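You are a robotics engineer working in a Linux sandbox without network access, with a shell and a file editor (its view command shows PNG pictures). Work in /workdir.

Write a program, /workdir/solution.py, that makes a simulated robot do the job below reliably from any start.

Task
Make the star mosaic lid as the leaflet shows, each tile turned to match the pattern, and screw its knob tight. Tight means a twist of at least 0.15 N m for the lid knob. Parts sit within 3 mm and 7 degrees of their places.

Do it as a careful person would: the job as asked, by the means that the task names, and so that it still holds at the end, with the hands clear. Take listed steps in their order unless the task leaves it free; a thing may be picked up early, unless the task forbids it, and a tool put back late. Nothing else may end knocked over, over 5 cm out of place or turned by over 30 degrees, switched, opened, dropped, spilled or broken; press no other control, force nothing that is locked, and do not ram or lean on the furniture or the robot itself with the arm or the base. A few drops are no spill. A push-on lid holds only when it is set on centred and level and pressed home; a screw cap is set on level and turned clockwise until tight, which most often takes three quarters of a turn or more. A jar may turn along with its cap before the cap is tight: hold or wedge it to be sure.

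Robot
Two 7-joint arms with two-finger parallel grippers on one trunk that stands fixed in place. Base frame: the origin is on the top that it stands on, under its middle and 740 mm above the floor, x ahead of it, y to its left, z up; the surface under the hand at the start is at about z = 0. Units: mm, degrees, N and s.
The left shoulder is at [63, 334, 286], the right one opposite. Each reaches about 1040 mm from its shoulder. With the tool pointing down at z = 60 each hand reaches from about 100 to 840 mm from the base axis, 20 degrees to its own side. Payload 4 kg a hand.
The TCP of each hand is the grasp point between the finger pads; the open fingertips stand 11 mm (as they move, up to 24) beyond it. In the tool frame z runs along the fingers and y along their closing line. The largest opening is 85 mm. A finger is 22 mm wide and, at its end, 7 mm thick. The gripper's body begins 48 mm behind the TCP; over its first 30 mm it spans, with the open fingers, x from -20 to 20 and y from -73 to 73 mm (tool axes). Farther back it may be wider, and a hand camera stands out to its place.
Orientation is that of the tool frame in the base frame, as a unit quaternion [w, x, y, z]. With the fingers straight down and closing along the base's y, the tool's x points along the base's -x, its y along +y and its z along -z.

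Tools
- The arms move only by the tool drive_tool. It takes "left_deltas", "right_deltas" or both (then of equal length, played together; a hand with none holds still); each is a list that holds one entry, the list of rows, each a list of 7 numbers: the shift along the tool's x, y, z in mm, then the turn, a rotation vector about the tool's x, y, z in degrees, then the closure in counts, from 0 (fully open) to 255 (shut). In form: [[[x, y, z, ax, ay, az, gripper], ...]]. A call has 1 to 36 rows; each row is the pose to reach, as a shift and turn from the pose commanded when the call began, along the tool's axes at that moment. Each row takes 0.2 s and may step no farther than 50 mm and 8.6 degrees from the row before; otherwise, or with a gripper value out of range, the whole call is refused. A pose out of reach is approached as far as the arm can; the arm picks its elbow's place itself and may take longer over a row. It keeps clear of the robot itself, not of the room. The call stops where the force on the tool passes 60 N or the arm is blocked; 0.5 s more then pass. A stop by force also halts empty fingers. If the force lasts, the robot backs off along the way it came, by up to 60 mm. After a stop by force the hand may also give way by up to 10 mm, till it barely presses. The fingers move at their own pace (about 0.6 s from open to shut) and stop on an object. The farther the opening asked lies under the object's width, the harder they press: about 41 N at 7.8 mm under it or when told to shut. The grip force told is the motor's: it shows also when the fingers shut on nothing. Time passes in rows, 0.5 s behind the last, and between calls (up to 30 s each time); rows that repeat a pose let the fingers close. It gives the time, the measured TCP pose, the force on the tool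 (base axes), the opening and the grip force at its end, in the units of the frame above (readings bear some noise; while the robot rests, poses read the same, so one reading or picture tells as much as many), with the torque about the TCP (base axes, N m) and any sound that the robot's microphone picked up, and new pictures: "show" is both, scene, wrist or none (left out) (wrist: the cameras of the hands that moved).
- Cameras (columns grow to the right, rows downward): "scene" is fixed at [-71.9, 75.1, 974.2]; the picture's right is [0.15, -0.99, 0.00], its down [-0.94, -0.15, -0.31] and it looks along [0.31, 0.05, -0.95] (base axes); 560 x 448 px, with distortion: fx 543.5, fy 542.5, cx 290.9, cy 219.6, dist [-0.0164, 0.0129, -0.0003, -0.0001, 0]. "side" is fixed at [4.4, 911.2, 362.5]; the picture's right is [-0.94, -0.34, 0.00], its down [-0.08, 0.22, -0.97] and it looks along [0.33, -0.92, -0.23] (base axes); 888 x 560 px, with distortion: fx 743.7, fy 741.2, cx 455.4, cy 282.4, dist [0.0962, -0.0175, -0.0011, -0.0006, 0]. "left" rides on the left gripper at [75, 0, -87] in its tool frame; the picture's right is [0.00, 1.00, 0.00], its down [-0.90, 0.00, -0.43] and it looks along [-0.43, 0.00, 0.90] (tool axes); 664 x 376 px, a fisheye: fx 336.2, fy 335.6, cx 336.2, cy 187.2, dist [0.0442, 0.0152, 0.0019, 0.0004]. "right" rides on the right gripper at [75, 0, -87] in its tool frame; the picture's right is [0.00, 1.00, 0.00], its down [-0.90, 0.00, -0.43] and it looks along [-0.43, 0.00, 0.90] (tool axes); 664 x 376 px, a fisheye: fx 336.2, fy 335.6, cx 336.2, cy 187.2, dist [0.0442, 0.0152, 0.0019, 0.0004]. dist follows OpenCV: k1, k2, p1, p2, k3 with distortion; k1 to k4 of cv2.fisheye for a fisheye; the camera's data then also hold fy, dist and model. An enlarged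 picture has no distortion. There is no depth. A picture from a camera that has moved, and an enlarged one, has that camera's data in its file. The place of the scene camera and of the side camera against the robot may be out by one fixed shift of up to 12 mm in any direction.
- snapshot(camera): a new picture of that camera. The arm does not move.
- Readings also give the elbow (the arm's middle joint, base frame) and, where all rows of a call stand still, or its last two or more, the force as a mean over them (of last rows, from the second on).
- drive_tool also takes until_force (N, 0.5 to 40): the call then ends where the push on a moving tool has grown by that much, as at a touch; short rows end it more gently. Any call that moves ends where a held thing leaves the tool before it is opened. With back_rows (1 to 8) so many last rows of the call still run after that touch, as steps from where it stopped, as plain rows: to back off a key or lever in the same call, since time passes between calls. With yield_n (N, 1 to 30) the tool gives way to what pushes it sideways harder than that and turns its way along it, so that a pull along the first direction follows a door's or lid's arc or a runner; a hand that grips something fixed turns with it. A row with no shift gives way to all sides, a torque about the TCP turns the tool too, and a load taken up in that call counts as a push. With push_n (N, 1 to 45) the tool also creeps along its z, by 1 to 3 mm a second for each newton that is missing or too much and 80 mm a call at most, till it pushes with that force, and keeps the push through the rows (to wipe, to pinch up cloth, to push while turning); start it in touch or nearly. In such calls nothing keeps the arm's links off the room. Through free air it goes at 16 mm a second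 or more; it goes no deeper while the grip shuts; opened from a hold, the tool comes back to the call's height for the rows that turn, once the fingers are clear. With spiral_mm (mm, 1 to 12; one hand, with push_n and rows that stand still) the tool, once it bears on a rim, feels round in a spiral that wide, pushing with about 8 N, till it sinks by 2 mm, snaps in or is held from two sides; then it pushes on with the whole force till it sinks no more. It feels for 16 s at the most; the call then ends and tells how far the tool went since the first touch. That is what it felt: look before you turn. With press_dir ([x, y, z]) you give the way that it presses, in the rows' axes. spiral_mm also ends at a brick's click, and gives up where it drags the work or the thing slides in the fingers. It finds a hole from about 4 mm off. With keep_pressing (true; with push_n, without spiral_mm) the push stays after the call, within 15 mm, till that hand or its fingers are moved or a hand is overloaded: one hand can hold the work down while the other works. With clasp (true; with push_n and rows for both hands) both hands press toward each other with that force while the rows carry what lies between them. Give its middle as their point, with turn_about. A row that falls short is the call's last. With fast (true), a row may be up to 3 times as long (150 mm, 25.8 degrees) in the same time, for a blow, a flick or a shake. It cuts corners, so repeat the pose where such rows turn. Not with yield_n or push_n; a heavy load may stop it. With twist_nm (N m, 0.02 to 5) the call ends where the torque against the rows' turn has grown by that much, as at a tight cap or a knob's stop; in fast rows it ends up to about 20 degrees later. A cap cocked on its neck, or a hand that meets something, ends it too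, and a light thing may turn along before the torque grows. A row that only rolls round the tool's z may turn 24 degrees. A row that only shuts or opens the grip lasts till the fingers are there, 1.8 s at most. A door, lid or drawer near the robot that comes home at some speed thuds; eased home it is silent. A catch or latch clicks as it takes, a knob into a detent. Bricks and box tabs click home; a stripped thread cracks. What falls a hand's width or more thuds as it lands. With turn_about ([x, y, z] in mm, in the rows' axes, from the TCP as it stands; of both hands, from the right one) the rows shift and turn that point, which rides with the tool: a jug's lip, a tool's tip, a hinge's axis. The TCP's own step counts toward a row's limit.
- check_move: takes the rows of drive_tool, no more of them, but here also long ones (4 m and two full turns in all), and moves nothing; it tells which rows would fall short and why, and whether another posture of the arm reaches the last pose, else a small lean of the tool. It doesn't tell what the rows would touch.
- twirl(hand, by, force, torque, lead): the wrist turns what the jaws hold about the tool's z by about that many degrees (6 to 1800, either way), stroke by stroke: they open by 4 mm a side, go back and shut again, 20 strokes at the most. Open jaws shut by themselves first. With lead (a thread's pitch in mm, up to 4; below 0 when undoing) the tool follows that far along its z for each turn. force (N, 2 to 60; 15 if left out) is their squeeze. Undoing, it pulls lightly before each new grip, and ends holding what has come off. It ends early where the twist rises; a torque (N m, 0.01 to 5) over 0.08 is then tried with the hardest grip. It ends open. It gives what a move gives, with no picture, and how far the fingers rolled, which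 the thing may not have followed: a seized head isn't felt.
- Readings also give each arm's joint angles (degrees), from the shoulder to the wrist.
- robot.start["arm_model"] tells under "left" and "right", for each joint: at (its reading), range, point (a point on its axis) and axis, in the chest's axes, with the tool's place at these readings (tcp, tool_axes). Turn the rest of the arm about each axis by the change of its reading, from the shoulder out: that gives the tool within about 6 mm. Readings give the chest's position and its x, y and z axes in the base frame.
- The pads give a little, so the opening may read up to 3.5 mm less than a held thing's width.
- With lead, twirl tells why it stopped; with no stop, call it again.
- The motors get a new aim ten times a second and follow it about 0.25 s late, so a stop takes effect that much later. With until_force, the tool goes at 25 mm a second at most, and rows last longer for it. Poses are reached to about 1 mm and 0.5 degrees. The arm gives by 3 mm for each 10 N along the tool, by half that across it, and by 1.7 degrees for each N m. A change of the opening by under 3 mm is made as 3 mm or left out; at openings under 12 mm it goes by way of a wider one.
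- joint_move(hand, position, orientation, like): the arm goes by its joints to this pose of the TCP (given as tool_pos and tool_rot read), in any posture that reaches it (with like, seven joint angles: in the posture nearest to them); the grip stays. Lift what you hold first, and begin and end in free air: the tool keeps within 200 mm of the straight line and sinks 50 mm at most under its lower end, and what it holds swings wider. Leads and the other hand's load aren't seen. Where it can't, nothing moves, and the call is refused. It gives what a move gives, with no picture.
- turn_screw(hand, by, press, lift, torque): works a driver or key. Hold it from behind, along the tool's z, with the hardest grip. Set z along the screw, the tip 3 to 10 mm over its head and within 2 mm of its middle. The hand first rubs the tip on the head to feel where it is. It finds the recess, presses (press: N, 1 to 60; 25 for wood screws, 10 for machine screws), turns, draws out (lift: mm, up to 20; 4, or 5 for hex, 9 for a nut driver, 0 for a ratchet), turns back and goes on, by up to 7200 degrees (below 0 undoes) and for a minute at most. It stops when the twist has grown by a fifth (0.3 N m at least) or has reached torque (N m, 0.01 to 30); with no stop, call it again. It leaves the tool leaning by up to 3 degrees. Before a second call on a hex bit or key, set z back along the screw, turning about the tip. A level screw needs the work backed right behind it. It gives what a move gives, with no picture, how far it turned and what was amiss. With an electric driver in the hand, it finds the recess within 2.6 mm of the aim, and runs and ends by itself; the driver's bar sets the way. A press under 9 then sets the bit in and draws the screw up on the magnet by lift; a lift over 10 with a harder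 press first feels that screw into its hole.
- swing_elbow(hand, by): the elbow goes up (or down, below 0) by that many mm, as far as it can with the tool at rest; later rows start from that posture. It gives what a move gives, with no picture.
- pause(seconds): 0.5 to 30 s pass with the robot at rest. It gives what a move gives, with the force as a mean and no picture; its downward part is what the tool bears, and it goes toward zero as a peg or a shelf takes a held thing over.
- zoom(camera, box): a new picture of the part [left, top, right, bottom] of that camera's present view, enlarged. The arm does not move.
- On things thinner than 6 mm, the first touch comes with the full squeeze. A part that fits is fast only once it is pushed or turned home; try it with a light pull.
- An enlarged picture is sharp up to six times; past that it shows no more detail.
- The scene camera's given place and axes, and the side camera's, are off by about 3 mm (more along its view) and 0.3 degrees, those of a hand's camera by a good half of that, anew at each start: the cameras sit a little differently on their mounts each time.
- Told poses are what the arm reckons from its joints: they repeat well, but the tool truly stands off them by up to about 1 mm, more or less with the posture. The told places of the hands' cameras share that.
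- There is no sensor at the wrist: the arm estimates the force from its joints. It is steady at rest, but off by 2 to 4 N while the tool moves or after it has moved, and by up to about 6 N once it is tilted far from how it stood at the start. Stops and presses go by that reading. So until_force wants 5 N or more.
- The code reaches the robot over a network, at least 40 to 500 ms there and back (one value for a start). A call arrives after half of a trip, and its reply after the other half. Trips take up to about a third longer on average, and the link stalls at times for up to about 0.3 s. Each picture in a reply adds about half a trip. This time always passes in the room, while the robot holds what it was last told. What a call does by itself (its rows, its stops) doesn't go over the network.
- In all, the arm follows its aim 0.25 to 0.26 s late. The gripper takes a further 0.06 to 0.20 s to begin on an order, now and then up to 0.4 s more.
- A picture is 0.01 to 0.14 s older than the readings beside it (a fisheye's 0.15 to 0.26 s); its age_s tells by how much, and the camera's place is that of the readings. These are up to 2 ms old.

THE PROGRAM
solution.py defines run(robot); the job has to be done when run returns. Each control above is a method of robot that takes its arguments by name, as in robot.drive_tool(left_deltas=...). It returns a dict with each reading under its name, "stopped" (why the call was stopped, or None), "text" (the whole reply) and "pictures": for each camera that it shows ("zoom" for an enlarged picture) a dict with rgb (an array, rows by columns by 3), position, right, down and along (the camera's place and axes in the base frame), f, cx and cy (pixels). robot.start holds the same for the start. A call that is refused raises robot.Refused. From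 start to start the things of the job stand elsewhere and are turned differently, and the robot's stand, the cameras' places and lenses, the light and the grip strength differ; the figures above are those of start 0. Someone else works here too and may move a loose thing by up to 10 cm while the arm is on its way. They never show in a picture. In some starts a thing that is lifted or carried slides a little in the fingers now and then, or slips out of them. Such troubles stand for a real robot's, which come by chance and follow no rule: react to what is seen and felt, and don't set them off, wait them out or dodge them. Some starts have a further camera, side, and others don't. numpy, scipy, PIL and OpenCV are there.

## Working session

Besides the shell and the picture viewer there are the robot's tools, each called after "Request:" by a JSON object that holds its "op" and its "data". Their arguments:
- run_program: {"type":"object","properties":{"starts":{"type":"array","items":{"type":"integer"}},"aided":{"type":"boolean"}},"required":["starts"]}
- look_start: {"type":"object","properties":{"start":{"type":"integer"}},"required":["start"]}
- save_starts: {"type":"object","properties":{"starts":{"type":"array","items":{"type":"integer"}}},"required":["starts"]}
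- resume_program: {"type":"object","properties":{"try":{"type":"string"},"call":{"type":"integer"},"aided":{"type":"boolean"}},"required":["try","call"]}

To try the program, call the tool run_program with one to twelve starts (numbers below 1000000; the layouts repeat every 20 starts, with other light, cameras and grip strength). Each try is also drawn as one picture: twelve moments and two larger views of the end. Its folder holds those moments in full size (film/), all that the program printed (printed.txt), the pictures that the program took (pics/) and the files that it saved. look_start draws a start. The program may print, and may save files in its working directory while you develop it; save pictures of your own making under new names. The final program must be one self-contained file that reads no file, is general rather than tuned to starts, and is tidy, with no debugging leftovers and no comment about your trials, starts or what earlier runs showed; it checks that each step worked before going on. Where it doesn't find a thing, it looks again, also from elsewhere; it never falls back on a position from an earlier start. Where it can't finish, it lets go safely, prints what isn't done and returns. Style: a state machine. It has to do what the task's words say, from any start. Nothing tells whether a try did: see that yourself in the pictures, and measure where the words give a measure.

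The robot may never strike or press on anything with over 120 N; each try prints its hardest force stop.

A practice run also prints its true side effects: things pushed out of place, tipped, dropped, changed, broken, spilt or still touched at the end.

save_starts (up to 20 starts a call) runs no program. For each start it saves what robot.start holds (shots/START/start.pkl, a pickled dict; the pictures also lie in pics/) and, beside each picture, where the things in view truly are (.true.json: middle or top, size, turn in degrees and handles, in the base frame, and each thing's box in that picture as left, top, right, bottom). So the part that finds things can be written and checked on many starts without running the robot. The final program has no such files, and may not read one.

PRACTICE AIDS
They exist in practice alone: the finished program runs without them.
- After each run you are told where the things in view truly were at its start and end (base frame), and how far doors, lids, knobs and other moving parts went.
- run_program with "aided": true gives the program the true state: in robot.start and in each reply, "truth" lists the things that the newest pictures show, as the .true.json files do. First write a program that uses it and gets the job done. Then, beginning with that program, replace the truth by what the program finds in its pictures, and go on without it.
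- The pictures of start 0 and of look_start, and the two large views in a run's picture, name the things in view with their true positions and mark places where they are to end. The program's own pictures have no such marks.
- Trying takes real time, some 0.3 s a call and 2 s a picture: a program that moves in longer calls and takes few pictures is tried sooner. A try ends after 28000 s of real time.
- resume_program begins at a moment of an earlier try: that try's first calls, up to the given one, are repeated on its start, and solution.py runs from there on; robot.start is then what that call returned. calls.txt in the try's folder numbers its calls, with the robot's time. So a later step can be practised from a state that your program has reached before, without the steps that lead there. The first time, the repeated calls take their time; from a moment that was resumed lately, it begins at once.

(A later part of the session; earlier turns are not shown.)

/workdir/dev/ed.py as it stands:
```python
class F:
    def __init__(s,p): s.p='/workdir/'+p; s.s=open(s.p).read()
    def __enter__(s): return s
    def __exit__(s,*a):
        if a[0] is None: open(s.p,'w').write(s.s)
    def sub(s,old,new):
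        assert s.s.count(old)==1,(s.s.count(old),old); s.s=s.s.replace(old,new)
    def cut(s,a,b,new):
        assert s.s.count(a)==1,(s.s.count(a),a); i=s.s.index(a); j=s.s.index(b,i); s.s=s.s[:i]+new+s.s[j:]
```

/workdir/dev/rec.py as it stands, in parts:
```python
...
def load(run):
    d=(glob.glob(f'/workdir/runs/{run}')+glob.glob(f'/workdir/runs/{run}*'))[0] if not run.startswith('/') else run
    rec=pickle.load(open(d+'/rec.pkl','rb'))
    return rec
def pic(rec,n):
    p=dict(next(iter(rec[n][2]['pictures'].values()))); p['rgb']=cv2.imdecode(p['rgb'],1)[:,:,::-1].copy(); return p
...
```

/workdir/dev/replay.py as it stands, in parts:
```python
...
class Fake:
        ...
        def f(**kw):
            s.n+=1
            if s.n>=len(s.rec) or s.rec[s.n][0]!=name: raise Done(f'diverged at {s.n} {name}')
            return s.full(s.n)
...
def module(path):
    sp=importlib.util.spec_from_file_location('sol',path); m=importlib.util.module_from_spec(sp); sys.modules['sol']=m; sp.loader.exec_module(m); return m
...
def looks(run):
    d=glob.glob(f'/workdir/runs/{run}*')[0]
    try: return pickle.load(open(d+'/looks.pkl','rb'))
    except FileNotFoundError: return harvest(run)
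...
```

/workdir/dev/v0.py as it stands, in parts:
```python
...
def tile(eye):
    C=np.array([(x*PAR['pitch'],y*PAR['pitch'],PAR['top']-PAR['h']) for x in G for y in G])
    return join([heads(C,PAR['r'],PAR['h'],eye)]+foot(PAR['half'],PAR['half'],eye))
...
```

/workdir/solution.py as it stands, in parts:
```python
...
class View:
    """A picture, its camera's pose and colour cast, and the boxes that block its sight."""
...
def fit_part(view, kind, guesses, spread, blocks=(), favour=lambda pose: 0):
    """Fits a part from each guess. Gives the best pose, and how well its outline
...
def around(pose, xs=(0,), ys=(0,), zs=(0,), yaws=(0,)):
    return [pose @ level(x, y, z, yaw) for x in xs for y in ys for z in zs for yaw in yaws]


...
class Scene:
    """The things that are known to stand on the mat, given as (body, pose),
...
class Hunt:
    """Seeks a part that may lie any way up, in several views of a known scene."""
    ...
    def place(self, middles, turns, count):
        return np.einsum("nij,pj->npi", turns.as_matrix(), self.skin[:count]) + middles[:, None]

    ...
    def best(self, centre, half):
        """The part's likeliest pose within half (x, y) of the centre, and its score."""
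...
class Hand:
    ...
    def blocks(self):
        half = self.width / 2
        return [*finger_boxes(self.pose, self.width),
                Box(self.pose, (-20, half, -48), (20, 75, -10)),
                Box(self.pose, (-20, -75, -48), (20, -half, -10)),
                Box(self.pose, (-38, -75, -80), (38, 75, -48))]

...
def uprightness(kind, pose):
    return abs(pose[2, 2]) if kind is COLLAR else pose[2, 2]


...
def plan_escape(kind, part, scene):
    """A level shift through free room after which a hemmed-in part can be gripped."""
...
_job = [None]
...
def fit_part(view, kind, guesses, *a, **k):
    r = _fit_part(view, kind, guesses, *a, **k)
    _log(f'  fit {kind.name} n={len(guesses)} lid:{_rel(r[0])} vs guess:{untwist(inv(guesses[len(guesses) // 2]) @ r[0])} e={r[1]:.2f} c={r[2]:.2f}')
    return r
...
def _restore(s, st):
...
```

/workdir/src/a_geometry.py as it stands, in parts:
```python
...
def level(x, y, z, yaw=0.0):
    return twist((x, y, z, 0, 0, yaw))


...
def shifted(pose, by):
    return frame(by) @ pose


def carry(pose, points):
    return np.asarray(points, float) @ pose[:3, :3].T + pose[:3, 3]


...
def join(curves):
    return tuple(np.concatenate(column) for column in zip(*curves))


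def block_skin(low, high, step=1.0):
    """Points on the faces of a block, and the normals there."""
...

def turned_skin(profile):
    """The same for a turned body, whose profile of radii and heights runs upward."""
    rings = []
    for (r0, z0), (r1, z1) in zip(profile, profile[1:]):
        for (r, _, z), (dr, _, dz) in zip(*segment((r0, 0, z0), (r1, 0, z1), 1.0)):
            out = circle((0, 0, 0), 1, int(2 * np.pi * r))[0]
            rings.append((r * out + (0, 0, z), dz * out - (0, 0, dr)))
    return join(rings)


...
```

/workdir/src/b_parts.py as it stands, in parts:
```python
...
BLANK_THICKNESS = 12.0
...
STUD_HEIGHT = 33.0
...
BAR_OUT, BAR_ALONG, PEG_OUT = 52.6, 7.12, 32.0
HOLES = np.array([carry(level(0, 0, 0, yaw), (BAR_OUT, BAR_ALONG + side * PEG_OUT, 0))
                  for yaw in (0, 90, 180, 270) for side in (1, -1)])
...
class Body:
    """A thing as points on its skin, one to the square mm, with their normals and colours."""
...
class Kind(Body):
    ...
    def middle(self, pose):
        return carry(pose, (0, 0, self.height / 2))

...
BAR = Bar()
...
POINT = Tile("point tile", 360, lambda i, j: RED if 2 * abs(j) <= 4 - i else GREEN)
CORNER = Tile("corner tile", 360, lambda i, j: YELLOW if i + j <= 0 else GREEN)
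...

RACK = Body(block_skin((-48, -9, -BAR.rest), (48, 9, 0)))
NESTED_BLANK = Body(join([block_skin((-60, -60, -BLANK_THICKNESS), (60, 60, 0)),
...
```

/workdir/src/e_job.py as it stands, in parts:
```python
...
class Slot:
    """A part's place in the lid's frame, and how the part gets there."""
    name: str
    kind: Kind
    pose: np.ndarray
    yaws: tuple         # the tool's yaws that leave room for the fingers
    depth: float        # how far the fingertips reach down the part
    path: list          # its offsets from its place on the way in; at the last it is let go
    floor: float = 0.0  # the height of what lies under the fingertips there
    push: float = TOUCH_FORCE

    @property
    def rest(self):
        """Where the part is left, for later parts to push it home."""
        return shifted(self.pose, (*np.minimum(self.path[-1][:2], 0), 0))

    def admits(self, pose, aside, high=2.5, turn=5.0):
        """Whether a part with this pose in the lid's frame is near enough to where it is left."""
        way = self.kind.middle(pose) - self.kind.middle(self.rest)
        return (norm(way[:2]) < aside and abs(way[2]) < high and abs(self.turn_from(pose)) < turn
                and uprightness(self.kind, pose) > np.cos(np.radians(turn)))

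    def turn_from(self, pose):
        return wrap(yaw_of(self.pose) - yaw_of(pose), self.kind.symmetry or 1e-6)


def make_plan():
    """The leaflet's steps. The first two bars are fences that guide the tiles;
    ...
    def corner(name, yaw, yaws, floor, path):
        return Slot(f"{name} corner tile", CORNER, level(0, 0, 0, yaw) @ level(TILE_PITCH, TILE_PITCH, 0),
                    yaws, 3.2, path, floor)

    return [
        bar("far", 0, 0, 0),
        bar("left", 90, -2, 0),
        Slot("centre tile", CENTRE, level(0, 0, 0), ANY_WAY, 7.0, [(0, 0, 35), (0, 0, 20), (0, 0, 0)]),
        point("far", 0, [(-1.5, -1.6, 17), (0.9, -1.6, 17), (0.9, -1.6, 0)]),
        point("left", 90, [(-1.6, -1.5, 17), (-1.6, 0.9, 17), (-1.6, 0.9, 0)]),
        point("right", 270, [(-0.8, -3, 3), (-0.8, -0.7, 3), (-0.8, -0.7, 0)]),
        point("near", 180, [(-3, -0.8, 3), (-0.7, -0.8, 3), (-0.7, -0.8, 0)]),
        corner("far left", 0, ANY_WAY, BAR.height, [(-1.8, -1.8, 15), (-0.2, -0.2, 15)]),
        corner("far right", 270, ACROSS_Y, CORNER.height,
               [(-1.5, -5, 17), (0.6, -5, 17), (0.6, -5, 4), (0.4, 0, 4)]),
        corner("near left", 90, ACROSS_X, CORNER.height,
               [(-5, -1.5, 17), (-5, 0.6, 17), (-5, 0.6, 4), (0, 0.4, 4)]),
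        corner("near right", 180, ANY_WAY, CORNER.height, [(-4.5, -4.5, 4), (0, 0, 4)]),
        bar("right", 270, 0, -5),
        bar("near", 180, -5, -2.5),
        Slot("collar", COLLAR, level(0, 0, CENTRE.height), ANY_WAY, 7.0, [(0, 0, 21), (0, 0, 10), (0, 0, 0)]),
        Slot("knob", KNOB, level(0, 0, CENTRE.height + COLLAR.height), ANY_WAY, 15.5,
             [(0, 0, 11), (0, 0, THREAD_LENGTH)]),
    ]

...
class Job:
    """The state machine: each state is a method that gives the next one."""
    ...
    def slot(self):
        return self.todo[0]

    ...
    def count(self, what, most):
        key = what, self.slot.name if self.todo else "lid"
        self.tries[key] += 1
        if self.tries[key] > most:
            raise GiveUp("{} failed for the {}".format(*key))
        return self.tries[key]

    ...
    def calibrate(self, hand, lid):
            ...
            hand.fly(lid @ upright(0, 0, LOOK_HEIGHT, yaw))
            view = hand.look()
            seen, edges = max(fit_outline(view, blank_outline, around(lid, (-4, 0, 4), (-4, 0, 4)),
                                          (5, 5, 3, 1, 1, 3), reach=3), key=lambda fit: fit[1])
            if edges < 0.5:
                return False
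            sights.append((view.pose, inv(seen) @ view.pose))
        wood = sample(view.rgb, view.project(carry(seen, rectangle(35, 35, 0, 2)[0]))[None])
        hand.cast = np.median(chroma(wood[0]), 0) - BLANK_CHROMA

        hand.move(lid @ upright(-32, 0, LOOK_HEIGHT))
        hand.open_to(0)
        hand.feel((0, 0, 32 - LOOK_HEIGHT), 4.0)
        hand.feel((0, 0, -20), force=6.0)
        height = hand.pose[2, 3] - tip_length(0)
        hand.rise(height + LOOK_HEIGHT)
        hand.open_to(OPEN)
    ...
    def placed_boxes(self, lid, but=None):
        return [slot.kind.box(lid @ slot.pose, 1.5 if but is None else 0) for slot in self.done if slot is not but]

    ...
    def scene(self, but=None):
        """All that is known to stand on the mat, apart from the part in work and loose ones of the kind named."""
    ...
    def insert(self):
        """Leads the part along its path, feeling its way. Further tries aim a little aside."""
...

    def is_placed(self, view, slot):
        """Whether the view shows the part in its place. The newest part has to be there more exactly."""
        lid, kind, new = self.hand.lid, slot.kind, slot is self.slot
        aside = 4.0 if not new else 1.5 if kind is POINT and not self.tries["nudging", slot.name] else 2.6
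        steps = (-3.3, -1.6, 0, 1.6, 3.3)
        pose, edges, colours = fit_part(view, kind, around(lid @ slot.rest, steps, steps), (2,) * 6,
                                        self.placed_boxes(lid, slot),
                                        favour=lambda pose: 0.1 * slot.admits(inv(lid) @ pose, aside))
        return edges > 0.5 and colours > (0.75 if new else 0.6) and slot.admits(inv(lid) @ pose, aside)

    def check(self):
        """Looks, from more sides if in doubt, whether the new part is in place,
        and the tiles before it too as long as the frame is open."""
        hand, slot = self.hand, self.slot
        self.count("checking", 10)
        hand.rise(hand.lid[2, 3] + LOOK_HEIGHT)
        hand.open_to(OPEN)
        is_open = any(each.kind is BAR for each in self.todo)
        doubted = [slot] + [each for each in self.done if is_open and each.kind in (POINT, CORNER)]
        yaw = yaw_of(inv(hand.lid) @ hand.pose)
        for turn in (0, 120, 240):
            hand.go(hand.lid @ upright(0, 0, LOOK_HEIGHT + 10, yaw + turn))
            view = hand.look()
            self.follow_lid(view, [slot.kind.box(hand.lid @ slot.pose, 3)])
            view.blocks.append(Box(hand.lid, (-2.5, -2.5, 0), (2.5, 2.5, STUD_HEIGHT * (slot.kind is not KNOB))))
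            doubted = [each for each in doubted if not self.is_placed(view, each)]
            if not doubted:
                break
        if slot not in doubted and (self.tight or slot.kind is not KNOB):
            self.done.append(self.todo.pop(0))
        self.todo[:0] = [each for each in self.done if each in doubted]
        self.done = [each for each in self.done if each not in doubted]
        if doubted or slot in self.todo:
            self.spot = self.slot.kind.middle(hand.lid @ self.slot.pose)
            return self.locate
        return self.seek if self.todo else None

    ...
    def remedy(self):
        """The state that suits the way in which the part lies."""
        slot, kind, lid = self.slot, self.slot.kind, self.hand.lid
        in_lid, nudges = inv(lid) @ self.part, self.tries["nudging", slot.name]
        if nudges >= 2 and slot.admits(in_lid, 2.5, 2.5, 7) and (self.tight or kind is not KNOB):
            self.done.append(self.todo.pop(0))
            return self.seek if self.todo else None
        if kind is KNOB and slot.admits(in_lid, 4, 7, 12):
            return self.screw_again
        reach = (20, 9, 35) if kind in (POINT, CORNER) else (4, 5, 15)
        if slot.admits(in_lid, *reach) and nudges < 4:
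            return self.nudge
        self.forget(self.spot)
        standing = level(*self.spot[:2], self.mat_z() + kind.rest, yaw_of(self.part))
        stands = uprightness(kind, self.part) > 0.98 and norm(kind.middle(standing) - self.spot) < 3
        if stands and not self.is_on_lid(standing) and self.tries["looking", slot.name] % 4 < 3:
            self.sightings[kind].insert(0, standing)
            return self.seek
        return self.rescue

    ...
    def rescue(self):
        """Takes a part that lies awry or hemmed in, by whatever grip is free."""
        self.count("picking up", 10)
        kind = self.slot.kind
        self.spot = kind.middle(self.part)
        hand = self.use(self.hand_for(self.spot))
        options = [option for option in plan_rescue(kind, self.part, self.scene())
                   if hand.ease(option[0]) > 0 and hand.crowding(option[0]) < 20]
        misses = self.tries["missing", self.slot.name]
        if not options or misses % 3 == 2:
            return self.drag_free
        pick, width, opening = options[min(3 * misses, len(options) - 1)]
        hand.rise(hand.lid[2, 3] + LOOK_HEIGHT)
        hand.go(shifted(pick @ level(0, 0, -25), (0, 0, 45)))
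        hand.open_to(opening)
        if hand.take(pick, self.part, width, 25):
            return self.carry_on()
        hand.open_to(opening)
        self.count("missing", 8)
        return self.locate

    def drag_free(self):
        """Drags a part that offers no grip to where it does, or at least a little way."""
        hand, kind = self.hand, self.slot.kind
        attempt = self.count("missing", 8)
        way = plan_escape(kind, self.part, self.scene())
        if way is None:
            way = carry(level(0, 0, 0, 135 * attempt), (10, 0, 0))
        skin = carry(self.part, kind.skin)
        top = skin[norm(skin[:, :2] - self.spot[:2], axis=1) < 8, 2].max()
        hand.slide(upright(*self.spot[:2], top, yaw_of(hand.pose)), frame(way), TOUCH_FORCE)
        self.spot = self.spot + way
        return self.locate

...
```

```bash
cd /workdir && PYTHONPATH=dev python3 - <<'EOF'
from ed import F
with F('src/a_geometry.py') as f:
    f.sub('''def turned_skin(''','''def drilled(skin, holes, radius=3.4):
    solid = norm(skin[0][:, None, :2] - np.array(holes)[:, :2], axis=2).min(1) > radius
    return skin[0][solid], skin[1][solid]


def turned_skin(''')
    f.sub('"""The same for a turned body, whose profile','"""The skin of a turned body, whose profile')
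with F('src/b_parts.py') as f:
    f.cut("RACK = Body(","BLANK_CHROMA",'''RACK = Body(drilled(block_skin((-48, -9, -BAR.rest), (48, 9, 0)), [(-PEG_OUT, 0), (PEG_OUT, 0)]))
NESTED_BLANK = Body(drilled(join([block_skin((-60, -60, -BLANK_THICKNESS), (60, 60, 0)),
                                  block_skin((-72.4, -36, -BLANK_THICKNESS), (72.4, 36, -4)),
                                  block_skin((-36, -72.4, -BLANK_THICKNESS), (36, 72.4, -4)),
                                  block_skin((-2, -2, 0), (2, 2, STUD_HEIGHT))]), HOLES))
''')
with F('src/e_job.py') as f:
    f.cut("    @property\n    def rest(self):","    def turn_from",'''    @property
    def gap(self):
        """How far from its place the part is left, for later parts to push it home."""
        return np.r_[np.minimum(self.path[-1][:2], 0), 0]

    @property
    def rest(self):
        return shifted(self.pose, self.gap)

    def admits(self, pose, aside, high=2.5, turn=5.0):
        """Whether a part with this pose in the lid's frame is about between where it is left and its place."""
        way = self.kind.middle(pose) - self.kind.middle(self.pose)
        return (norm((way - np.clip(way, self.gap, 0))[:2]) < aside and abs(way[2]) < high
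                and abs(self.turn_from(pose)) < turn and uprightness(self.kind, pose) > np.cos(np.radians(turn)))

''')
    f.sub("[(-1.5, -1.6, 17), (0.9, -1.6, 17), (0.9, -1.6, 0)]","[(-1.5, -2.8, 17), (0.9, -2.8, 17), (0.9, -2.8, 0)]")
    f.sub("[(-1.6, -1.5, 17), (-1.6, 0.9, 17), (-1.6, 0.9, 0)]","[(-2.8, -1.5, 17), (-2.8, 0.9, 17), (-2.8, 0.9, 0)]")
    f.sub("[(-1.8, -1.8, 15), (-0.2, -0.2, 15)]","[(-2, -2, 15), (-1.1, -1.1, 15)]")
    f.sub("[(-1.5, -5, 17), (0.6, -5, 17), (0.6, -5, 4), (0.4, 0, 4)]","[(-1.5, -6, 17), (0.6, -6, 17), (0.6, -6, 4), (0.4, 0, 4)]")
    f.sub("[(-5, -1.5, 17), (-5, 0.6, 17), (-5, 0.6, 4), (0, 0.4, 4)]","[(-6, -1.5, 17), (-6, 0.6, 17), (-6, 0.6, 4), (0, 0.4, 4)]")
    f.cut("    def is_placed(","    def check(",'''    def is_placed(self, view, slot):
        """Whether the view shows the part in its place. A new point tile has to leave its gap."""
        lid, new = self.hand.lid, slot is self.slot
        aside = 2.0 if new else 3.0
        steps = (-3.3, -1.6, 0, 1.6, 3.3)
        pose, edges, colours = fit_part(view, slot.kind, around(lid @ slot.rest, steps, steps), (2,) * 6,
                                        self.placed_boxes(lid, slot),
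                                        favour=lambda pose: 0.1 * slot.admits(inv(lid) @ pose, aside))
        if new and slot.kind is POINT and not self.tries["nudging", slot.name]:
            if norm((inv(lid) @ pose - slot.rest)[:2, 3]) > 1.8:
                return False
        return edges > 0.5 and colours > (0.75 if new else 0.6) and slot.admits(inv(lid) @ pose, aside)

''')
    f.sub("slot.admits(in_lid, 2.5, 2.5, 7) and (self.tight","slot.admits(in_lid, 2.2, 2.5, 7) and (self.tight")
    f.sub("reach = (20, 9, 35) if kind in (POINT, CORNER) else (4, 5, 15)","reach = (20, 3 if nudges else 9, 35) if kind in (POINT, CORNER) else (4, 5, 15)")
    f.sub('''        """Drags a part that offers no grip to where it does, or at least a little way."""''',
          '''        """Drags a part that offers no grip to where it does; or else a little way,
        first toward its higher side, which frees a wedged tile."""''')
    f.sub('''        attempt = self.count("missing", 8)
        way = plan_escape(kind, self.part, self.scene())
        if way is None:
            way = carry(level(0, 0, 0, 135 * attempt), (10, 0, 0))
''','''        self.count("missing", 8)
        way = plan_escape(kind, self.part, self.scene())
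        if way is None:
            axis = max(self.part[:3, :3].T, key=lambda axis: abs(axis[2]))
            downhill = np.degrees(np.arctan2(axis[1] * axis[2], axis[0] * axis[2]))
            way = carry(level(0, 0, 0, downhill + 135 * (self.count("dragging", 8) - 1)), (-8, 0, 0))
''')
EOF
./build.sh; cat > dev/h2.py <<'EOF'
import sys,time,pickle,glob,importlib.util; sys.path.insert(0,'dev')
from rec import load,pic
import numpy as np
from replay import module,draw
m=module('/workdir/solution.py')
class Rb:
    def __init__(s,rec): s.start=dict(rec[0][2]); s.n=0
def cases(run,state='locate'):
    d='runs/'+run; rec=load(run); L=pickle.load(open(d+'/looks.pkl','rb')); S=pickle.load(open(d+'/snaps.pkl','rb'))
    for i,(n,name,st) in enumerate(S):
        if name!=state: continue
        end=S[i+1][0]; job=m.Job(Rb(rec)); m._job[0]=job; m._restore(job,st); views=[]
        for l in L:
            if n<l['n']<=end:
                h=getattr(job,l['side']); h.pose=l['pose']; h.width=l['width']; job.hand=h
                views.append(m.View(pic(rec,l['n']),l['cam'],l['cast'],h.blocks()))
        yield n,job,views
if __name__=='__main__':
  for run in sys.argv[1:]:
    for n,job,views in cases(run):
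        kind=job.slot.kind; sc=job.scene(); pose,s=m.Hunt(kind,sc,views).best(job.spot[:2],(100,100))
        line=f'{run} {n} {job.slot.name}: {kind.middle(pose)} up={pose[:3,2]} s={s:.2f}'
        lid=job.hand.lid
        things=[(m.NESTED_BLANK,lid),*((m.RACK,p) for p in job.racks),*((q.kind,lid@q.rest) for q in job.done),(kind,pose)]
        for k in m.KINDS: things+=[(k,p) for p in job.sightings[k][:sum(q.kind is k for q in job.todo[1:])]]
        sc=m.Scene(things,lid)
        for k in (m.BAR,m.POINT,m.COLLAR) if n%2 else (m.BAR,m.CORNER,m.KNOB):
            p,s=m.Hunt(k,sc,views).best(job.spot[:2],(100,100)); line+=f' | {k.name[:5]} {s:.2f}'+(f'@{k.middle(p).round()}' if s>.18 else '')
        print(line,flush=True)
EOF
time (python3 dev/h2.py 018_start8 > /tmp/a.txt & python3 dev/h2.py 018_start7 018_start17 016_start5 > /tmp/b.txt; wait); cat /tmp/a.txt /tmp/b.txt
```

```text
1575 dev/clean.py
018_start8 80 far bar: [390.86 230.42  47.85] up=[0. 0. 1.] s=0.36 | frame 0.08 | corne 0.09 | knob -0.00
018_start8 153 left bar: [391.23 230.67  48.84] up=[-0.    0.04  1.  ] s=0.36 | frame 0.08 | point 0.08 | colla 0.12
018_start8 276 far point tile: [302.42  31.05  45.53] up=[0.02 0.01 1.  ] s=1.04 | frame -0.03 | corne -0.02 | knob -0.16
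018_start8 405 far left corner tile: [ 280.24 -100.2    33.01] up=[0.02 0.04 1.  ] s=1.76 | frame 0.06 | point 0.11 | colla 0.30@[294.  -0.  53.]
018_start8 442 far left corner tile: [285.11 -63.87  32.94] up=[-0.    0.07  1.  ] s=1.77 | frame 0.05 | corne 0.12 | knob -0.01
018_start8 499 far left corner tile: [299.45  52.97  51.64] up=[0.04 0.66 0.75] s=1.10 | frame -0.19 | point 0.09 | colla 0.30@[294.   4.  55.]
018_start8 527 far left corner tile: [298.29  53.02  50.87] up=[0.03 0.63 0.78] s=1.06 | frame -0.15 | point 0.08 | colla 0.15
018_start8 555 far left corner tile: [298.65  53.64  45.01] up=[ 0.04 -0.02  1.  ] s=1.37 | frame -0.12 | point 0.06 | colla 0.14
018_start8 628 near left corner tile: [ 215.73 -137.49   33.25] up=[-0.01  0.02  1.  ] s=1.70 | frame 0.08 | corne 0.07 | knob -0.00
018_start7 133 centre tile: [273.84 -30.63  44.6 ] up=[ 0.01 -0.13  0.99] s=1.23 | frame 0.10 | point 0.15 | colla 0.22@[172.  64.  35.]
018_start7 171 centre tile: [ 272.39 -159.43   33.35] up=[-0.01 -0.01  1.  ] s=1.49 | frame 0.09 | point 0.03 | colla -0.16
018_start7 412 near left corner tile: [ 217.94 -125.23   33.33] up=[-0.02  0.01  1.  ] s=1.76 | frame 0.07 | corne 0.09 | knob -0.00
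018_start17 287 far right corner tile: [ 332.7  -238.35   41.63] up=[-1.   -0.01  0.01] s=0.71 | frame 0.10 | point 0.07 | colla 0.07
018_start17 321 far right corner tile: [ 333.78 -228.59   33.84] up=[-0.    0.03  1.  ] s=1.65 | frame 0.15 | point 0.16 | colla 0.08
016_start5 186 left point tile: [ 331.72 -209.62   33.09] up=[ 0.03 -0.01  1.  ] s=1.24 | frame 0.05 | corne 0.01 | knob -0.11
real	3m21.438s
user	5m19.746s
sys	0m17.696s
```

```bash
cd /workdir; ls; wc -l src/*.py; cat build.sh; ls runs | tail -30
```

```text
build.sh
dev
pics
runs
shots
solution.py
src
start0
sumtruth.py
  143 src/a_geometry.py
  157 src/b_parts.py
  203 src/c_vision.py
  121 src/c_vision2.py
  219 src/d_hand.py
  102 src/d_rescue.py
  630 src/e_job.py
 1575 total
#!/bin/bash
cd /workdir
cat src/[a-z]_*.py > dev/clean.py
if [ "$1" = clean ]; then cp dev/clean.py solution.py; else cat dev/clean.py dev/wrap.py > solution.py; fi
python3 -m pyflakes dev/clean.py 2>/dev/null; python3 -c "import ast;ast.parse(open('solution.py').read())"; wc -l dev/clean.py
012_start3
013_start3
014_start0
014_start13
014_start15
014_start17
014_start18
014_start9
015_start17
016_start0
016_start1
016_start17
016_start18
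016_start2
016_start4
016_start5
016_start6
016_start7
016_start9
017_start9
018_start1
018_start10
018_start11
018_start12
018_start14
018_start17
018_start18
018_start7
018_start8
018_start9
```

```bash
cd /workdir; cat src/a_geometry.py src/b_parts.py
```

```text
"""Builds the star mosaic lid in the leaflet's order and screws its knob tight.

Poses are 4 x 4 matrices, lengths mm, angles degrees. The lid's frame has its
origin at the foot of the stud, x away from the robot, y to the left and z up.
A part's frame has its origin in the middle of its underside.
"""
from collections import Counter
from contextlib import suppress
from dataclasses import dataclass
from itertools import product

import cv2
import numpy as np
from numpy.linalg import inv, norm
from scipy.optimize import least_squares
from scipy.spatial.transform import Rotation


# ---------------------------------------------------------------- geometry

def frame(position=(0, 0, 0), axes=None):
    pose = np.eye(4)
    pose[:3, 3] = position
    if axes is not None:
        pose[:3, :3] = axes
    return pose


def twist(v):
    """The pose of a shift v[:3] and a rotation vector v[3:]."""
    return frame(v[:3], Rotation.from_rotvec(v[3:], degrees=True).as_matrix())


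def untwist(pose):
    return np.r_[pose[:3, 3], Rotation.from_matrix(pose[:3, :3]).as_rotvec(degrees=True)]


def level(x, y, z, yaw=0.0):
    return twist((x, y, z, 0, 0, yaw))


def upright(x, y, z, yaw=0.0):
    """A tool pose with the fingers down; at yaw 0 the camera is on the robot's side."""
    return level(x, y, z, yaw) @ np.diag([-1.0, 1.0, -1.0, 1.0])


def shifted(pose, by):
    return frame(by) @ pose


def carry(pose, points):
    return np.asarray(points, float) @ pose[:3, :3].T + pose[:3, 3]


def yaw_of(pose):
    return np.degrees(np.arctan2(-pose[0, 1], pose[1, 1]))


def tilt_of(pose):
    return np.degrees(np.arccos(np.clip(pose[2, 2], -1, 1)))


def wrap(angle, period=360.0):
    return (angle + period / 2) % period - period / 2


def circle(centre, radius, count, first=0.0, last=360.0):
    """Points on a level arc, and the tangents there."""
    a = np.radians(first + (np.arange(count) + 0.5) * (last - first) / count)
    out = np.c_[np.cos(a), np.sin(a), np.zeros(count)]
    return np.asarray(centre, float) + radius * out, np.cross((0, 0, 1), out)


def segment(start, end, step):
    """Points on a straight edge, and the tangents there."""
    start, along = np.asarray(start, float), np.subtract(end, start)
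    count = int(norm(along) / step)
    share = (np.arange(count)[:, None] + 0.5) / count
    return start + share * along, np.tile(along / norm(along), (count, 1))


def sides(hx, hy, z):
    corners = [(hx, -hy, z), (hx, hy, z), (-hx, hy, z), (-hx, -hy, z)]
    return list(zip(corners, corners[1:] + corners[:1]))


def rectangle(hx, hy, z, step):
    return join(segment(a, b, step) for a, b in sides(hx, hy, z))


def join(curves):
    return tuple(np.concatenate(column) for column in zip(*curves))


def block_skin(low, high, step=1.0):
    """Points on the faces of a block, and the normals there."""
    ticks = [np.linspace(a, b, 2 * max(round((b - a) / step), 1) + 1)[1::2] for a, b in zip(low, high)]
    faces = []
    for axis in range(3):
        for sign, corner in ((-1, low), (1, high)):
            points = np.stack(np.meshgrid(*ticks[:axis], corner[axis], *ticks[axis + 1:]), -1).reshape(-1, 3)
            faces.append((points, np.tile(sign * np.eye(3)[axis], (len(points), 1))))
    return join(faces)


def drilled(skin, holes, radius=3.4):
    solid = norm(skin[0][:, None, :2] - np.array(holes)[:, :2], axis=2).min(1) > radius
    return skin[0][solid], skin[1][solid]


def turned_skin(profile):
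    """The skin of a turned body, whose profile of radii and heights runs upward."""
    rings = []
    for (r0, z0), (r1, z1) in zip(profile, profile[1:]):
        for (r, _, z), (dr, _, dz) in zip(*segment((r0, 0, z0), (r1, 0, z1), 1.0)):
            out = circle((0, 0, 0), 1, int(2 * np.pi * r))[0]
            rings.append((r * out + (0, 0, z), dz * out - (0, 0, dr)))
    return join(rings)


@dataclass
class Box:
    pose: np.ndarray
    low: tuple
    high: tuple

    def corners(self):
        grid = np.meshgrid(*zip(self.low, self.high))
        return carry(self.pose, np.stack(grid, -1).reshape(-1, 3))

    def hides(self, eye, points):
        """Which of the points lie behind the box, seen from the eye."""
        start = carry(inv(self.pose), eye)
        ray = carry(inv(self.pose), points) - start + 1e-9
        a, b = (self.low - start) / ray, (self.high - start) / ray
        enter, leave = np.minimum(a, b).max(1), np.maximum(a, b).min(1)
        return (enter < leave) & (enter < 1)

    def distance(self, points):
        local = carry(inv(self.pose), points)
        return norm(np.maximum(0, np.maximum(self.low - local, local - self.high)), axis=-1)


# ---------------------------------------------------------------- the kit

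MAT, GREEN, RED, YELLOW, BLUE, WOOD, GREY, PLAIN = range(8)

MAT_LOW, MAT_HIGH = (-100, -302, -500), (190, 308, 500)     # the room over the mat, in the lid's frame
BLANK_THICKNESS = 12.0
LID_Z_GUESS = 39.0
STUD_HEIGHT = 33.0
PEG_LENGTH = 8.0
TILE_PITCH = 30.3
BAR_OUT, BAR_ALONG, PEG_OUT = 52.6, 7.12, 32.0
HOLES = np.array([carry(level(0, 0, 0, yaw), (BAR_OUT, BAR_ALONG + side * PEG_OUT, 0))
                  for yaw in (0, 90, 180, 270) for side in (1, -1)])


def head_outlines(centres, radius, half_height, eye):
    """The upper outlines of egg-shaped match heads, seen from the eye."""
    size = np.array([radius, radius, half_height])
    sight = (eye - centres) / size
    across = np.cross(sight, (1e-4, 0, 1))
    up = np.cross(across, sight)
    across, up = (v[:, None] / norm(v, axis=1)[:, None, None] for v in (across, up))
    a = np.radians(np.arange(18, 180, 36))[:, None]
    points = centres[:, None] + size * (across * np.cos(a) + up * np.sin(a))
    tangents = size * (up * np.cos(a) - across * np.sin(a))
    tangents /= norm(tangents, axis=2, keepdims=True)
    return points.reshape(-1, 3), tangents.reshape(-1, 3)


def foot_outlines(hx, hy, eye):
    """The lower edges of those faces of a block that look at the eye."""
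    facing = (eye[0] - hx, eye[1] - hy, -eye[0] - hx, -eye[1] - hy)
    return [segment(a, b, 1.0) for (a, b), lead in zip(sides(hx, hy, 0), facing) if lead > 12]


def patch(points, colour, weight):
    """Rows of x, y, z, colour and weight: where a thing shows which colour."""
    count = len(points)
    return np.c_[points, np.broadcast_to(colour, count), np.full(count, weight / count)]


class Body:
    """A thing as points on its skin, one to the square mm, with their normals and colours."""

    def __init__(self, skin, paint=lambda x, y, z: WOOD):
        order = np.random.default_rng(0).permutation(len(skin[0]))
        self.skin, self.normals = skin[0][order], skin[1][order]
        self.paint = np.array([paint(*point) for point in self.skin])


class Kind(Body):
    """A kind of part: its size, its outline from a point of view, and its colours from above."""
    name = ""
    half = (0.0, 0.0)
    height = 0.0
    symmetry = 360      # the turn after which it looks the same; 0 if round
    hangs = 0.0         # how far pegs stand out below its underside
    rest = 0.0          # its underside's height over the mat as it is laid out

    @property
    def width(self):
        return 2 * self.half[1]

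    def middle(self, pose):
        return carry(pose, (0, 0, self.height / 2))

    def box(self, pose, margin=0.0):
        hx, hy = self.half
        return Box(pose, (-hx - margin, -hy - margin, 0.3),
                   (hx + margin, hy + margin, self.height + margin))


class Tile(Kind):
    half, height = (15.0, 15.0), 14.0

    def __init__(self, name, symmetry, colour_at):
        super().__init__(block_skin((-15, -15, 0), (15, 15, 14)),
                         lambda x, y, z: colour_at(round(x * 0.29), round(y * 0.29)) if z > 10 else WOOD)
        self.name, self.symmetry = name, symmetry
        cells = [(i, j) for i in range(-4, 5) for j in range(-4, 5) if colour_at(i, j) != WOOD]
        self.heads = np.array([(i * 30 / 9, j * 30 / 9, 11.6) for i, j in cells])
        self.colours = np.r_[patch(self.heads + (0, 0, 1), [colour_at(*c) for c in cells], 0.75),
                             patch(rectangle(17.5, 17.5, 13, 3)[0], PLAIN, 0.25)]

    def outline(self, eye):
        return join([head_outlines(self.heads, 1.62, 2.0, eye)] + foot_outlines(14.95, 14.95, eye))


class Bar(Kind):
    name, half, height, symmetry = "frame bar", (52.5, 7.0), 24.0, 180
    hangs, rest = PEG_LENGTH, 9.0

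    def __init__(self):
        pegs = [block_skin((x - 3, -3, -PEG_LENGTH), (x + 3, 3, 0)) for x in (-PEG_OUT, PEG_OUT)]
        super().__init__(join([block_skin((-52.5, -7, 0), (52.5, 7, 24)), *pegs]),
                         lambda x, y, z: RED if z > 20 and (abs(x) > 50 or abs(y) > 4) else WOOD)
        self.heads = np.array([((i - 16.5) * 3.088, y, 21.3) for i in range(34) for y in (-5.95, 5.95)]
                              + [(x, y, 21.3) for x in (-51.4, 51.4) for y in (-3, 0, 3)])
        self.colours = np.r_[patch(self.heads + (0, 0, 1), RED, 0.5),
                             patch(rectangle(47, 2, 22.5, 3)[0], WOOD, 0.3),
                             patch(rectangle(55.5, 10.5, 22.5, 3)[0], PLAIN, 0.2)]

    def outline(self, eye):
        return join([head_outlines(self.heads, 1.48, 2.0, eye)] + foot_outlines(52.4, 6.95, eye))


class Round(Kind):
    """A turned part; its rims are given as radius, height, and first and last
    angle of their visible arcs, counted from the side of the eye."""
    symmetry = 0

    def __init__(self, name, profile, colour, rims, colours):
        super().__init__(turned_skin(profile), lambda x, y, z: colour)
        radius, self.height = np.max(profile, 0).astype(float)
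        self.name, self.half = name, (radius, radius)
        self.rims, self.colours = rims, np.concatenate(colours)

    def outline(self, eye):
        bearing = np.degrees(np.arctan2(eye[1], eye[0]))
        return join(circle((0, 0, z), r, int(r * (b - a) / 35), bearing + a, bearing + b)
                    for r, z, a, b in self.rims)


def ring(radius, z):
    return circle((0, 0, z), radius, 24)[0]


BAR = Bar()
CENTRE = Tile("centre tile", 90, lambda i, j: WOOD if max(abs(i), abs(j)) <= 1 else BLUE)
POINT = Tile("point tile", 360, lambda i, j: RED if 2 * abs(j) <= 4 - i else GREEN)
CORNER = Tile("corner tile", 360, lambda i, j: YELLOW if i + j <= 0 else GREEN)
COLLAR = Round("collar", [(3, 0), (9, 0), (9, 10), (3, 10)], WOOD,
               [(8.93, 1, -70, 70), (8.93, 9, 110, 250), (3.45, 10, 0, 360), (8.0, 10, -70, 70)],
               [patch(ring(6.5, 7), WOOD, 0.5), patch(ring(13.5, 5), MAT, 0.5)])
KNOB = Round("knob", [(2, 0), (13, 0), (13, 12), (8, 16.5), (0, 18)], RED,
             [(13.04, 0.4, -65, 65), (13.04, 12.0, 0, 360)],
             [patch(np.r_[ring(5, 7), ring(11.5, 7)], RED, 0.65), patch(ring(17.5, 7), PLAIN, 0.35)])
KINDS = (BAR, CENTRE, POINT, CORNER, COLLAR, KNOB)

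RACK = Body(drilled(block_skin((-48, -9, -BAR.rest), (48, 9, 0)), [(-PEG_OUT, 0), (PEG_OUT, 0)]))
NESTED_BLANK = Body(drilled(join([block_skin((-60, -60, -BLANK_THICKNESS), (60, 60, 0)),
                                  block_skin((-72.4, -36, -BLANK_THICKNESS), (72.4, 36, -4)),
                                  block_skin((-36, -72.4, -BLANK_THICKNESS), (36, 72.4, -4)),
                                  block_skin((-2, -2, 0), (2, 2, STUD_HEIGHT))]), HOLES))
BLANK_CHROMA = (0.22, -0.46)
BLANK_COLOURS = np.r_[
    patch(np.concatenate([rectangle(r, r, 0, 6)[0] for r in (57, 46, 35, 24, 13)]), WOOD, 0.5),
    patch(np.concatenate([carry(level(0, 0, 0, yaw), [(x, y, 0) for x in (64, 70) for y in (-56, -50, 50, 56)]
                                + [(77, y, 0) for y in range(-30, 31, 10)])
                          for yaw in (0, 90, 180, 270)]), MAT, 0.5)]


def blank_outline(eye):
    return join([circle(hole, 3.2, 20) for hole in HOLES]
                + [rectangle(60, 60, 0, 3), circle((0, 0, STUD_HEIGHT), 1.97, 20)])
```

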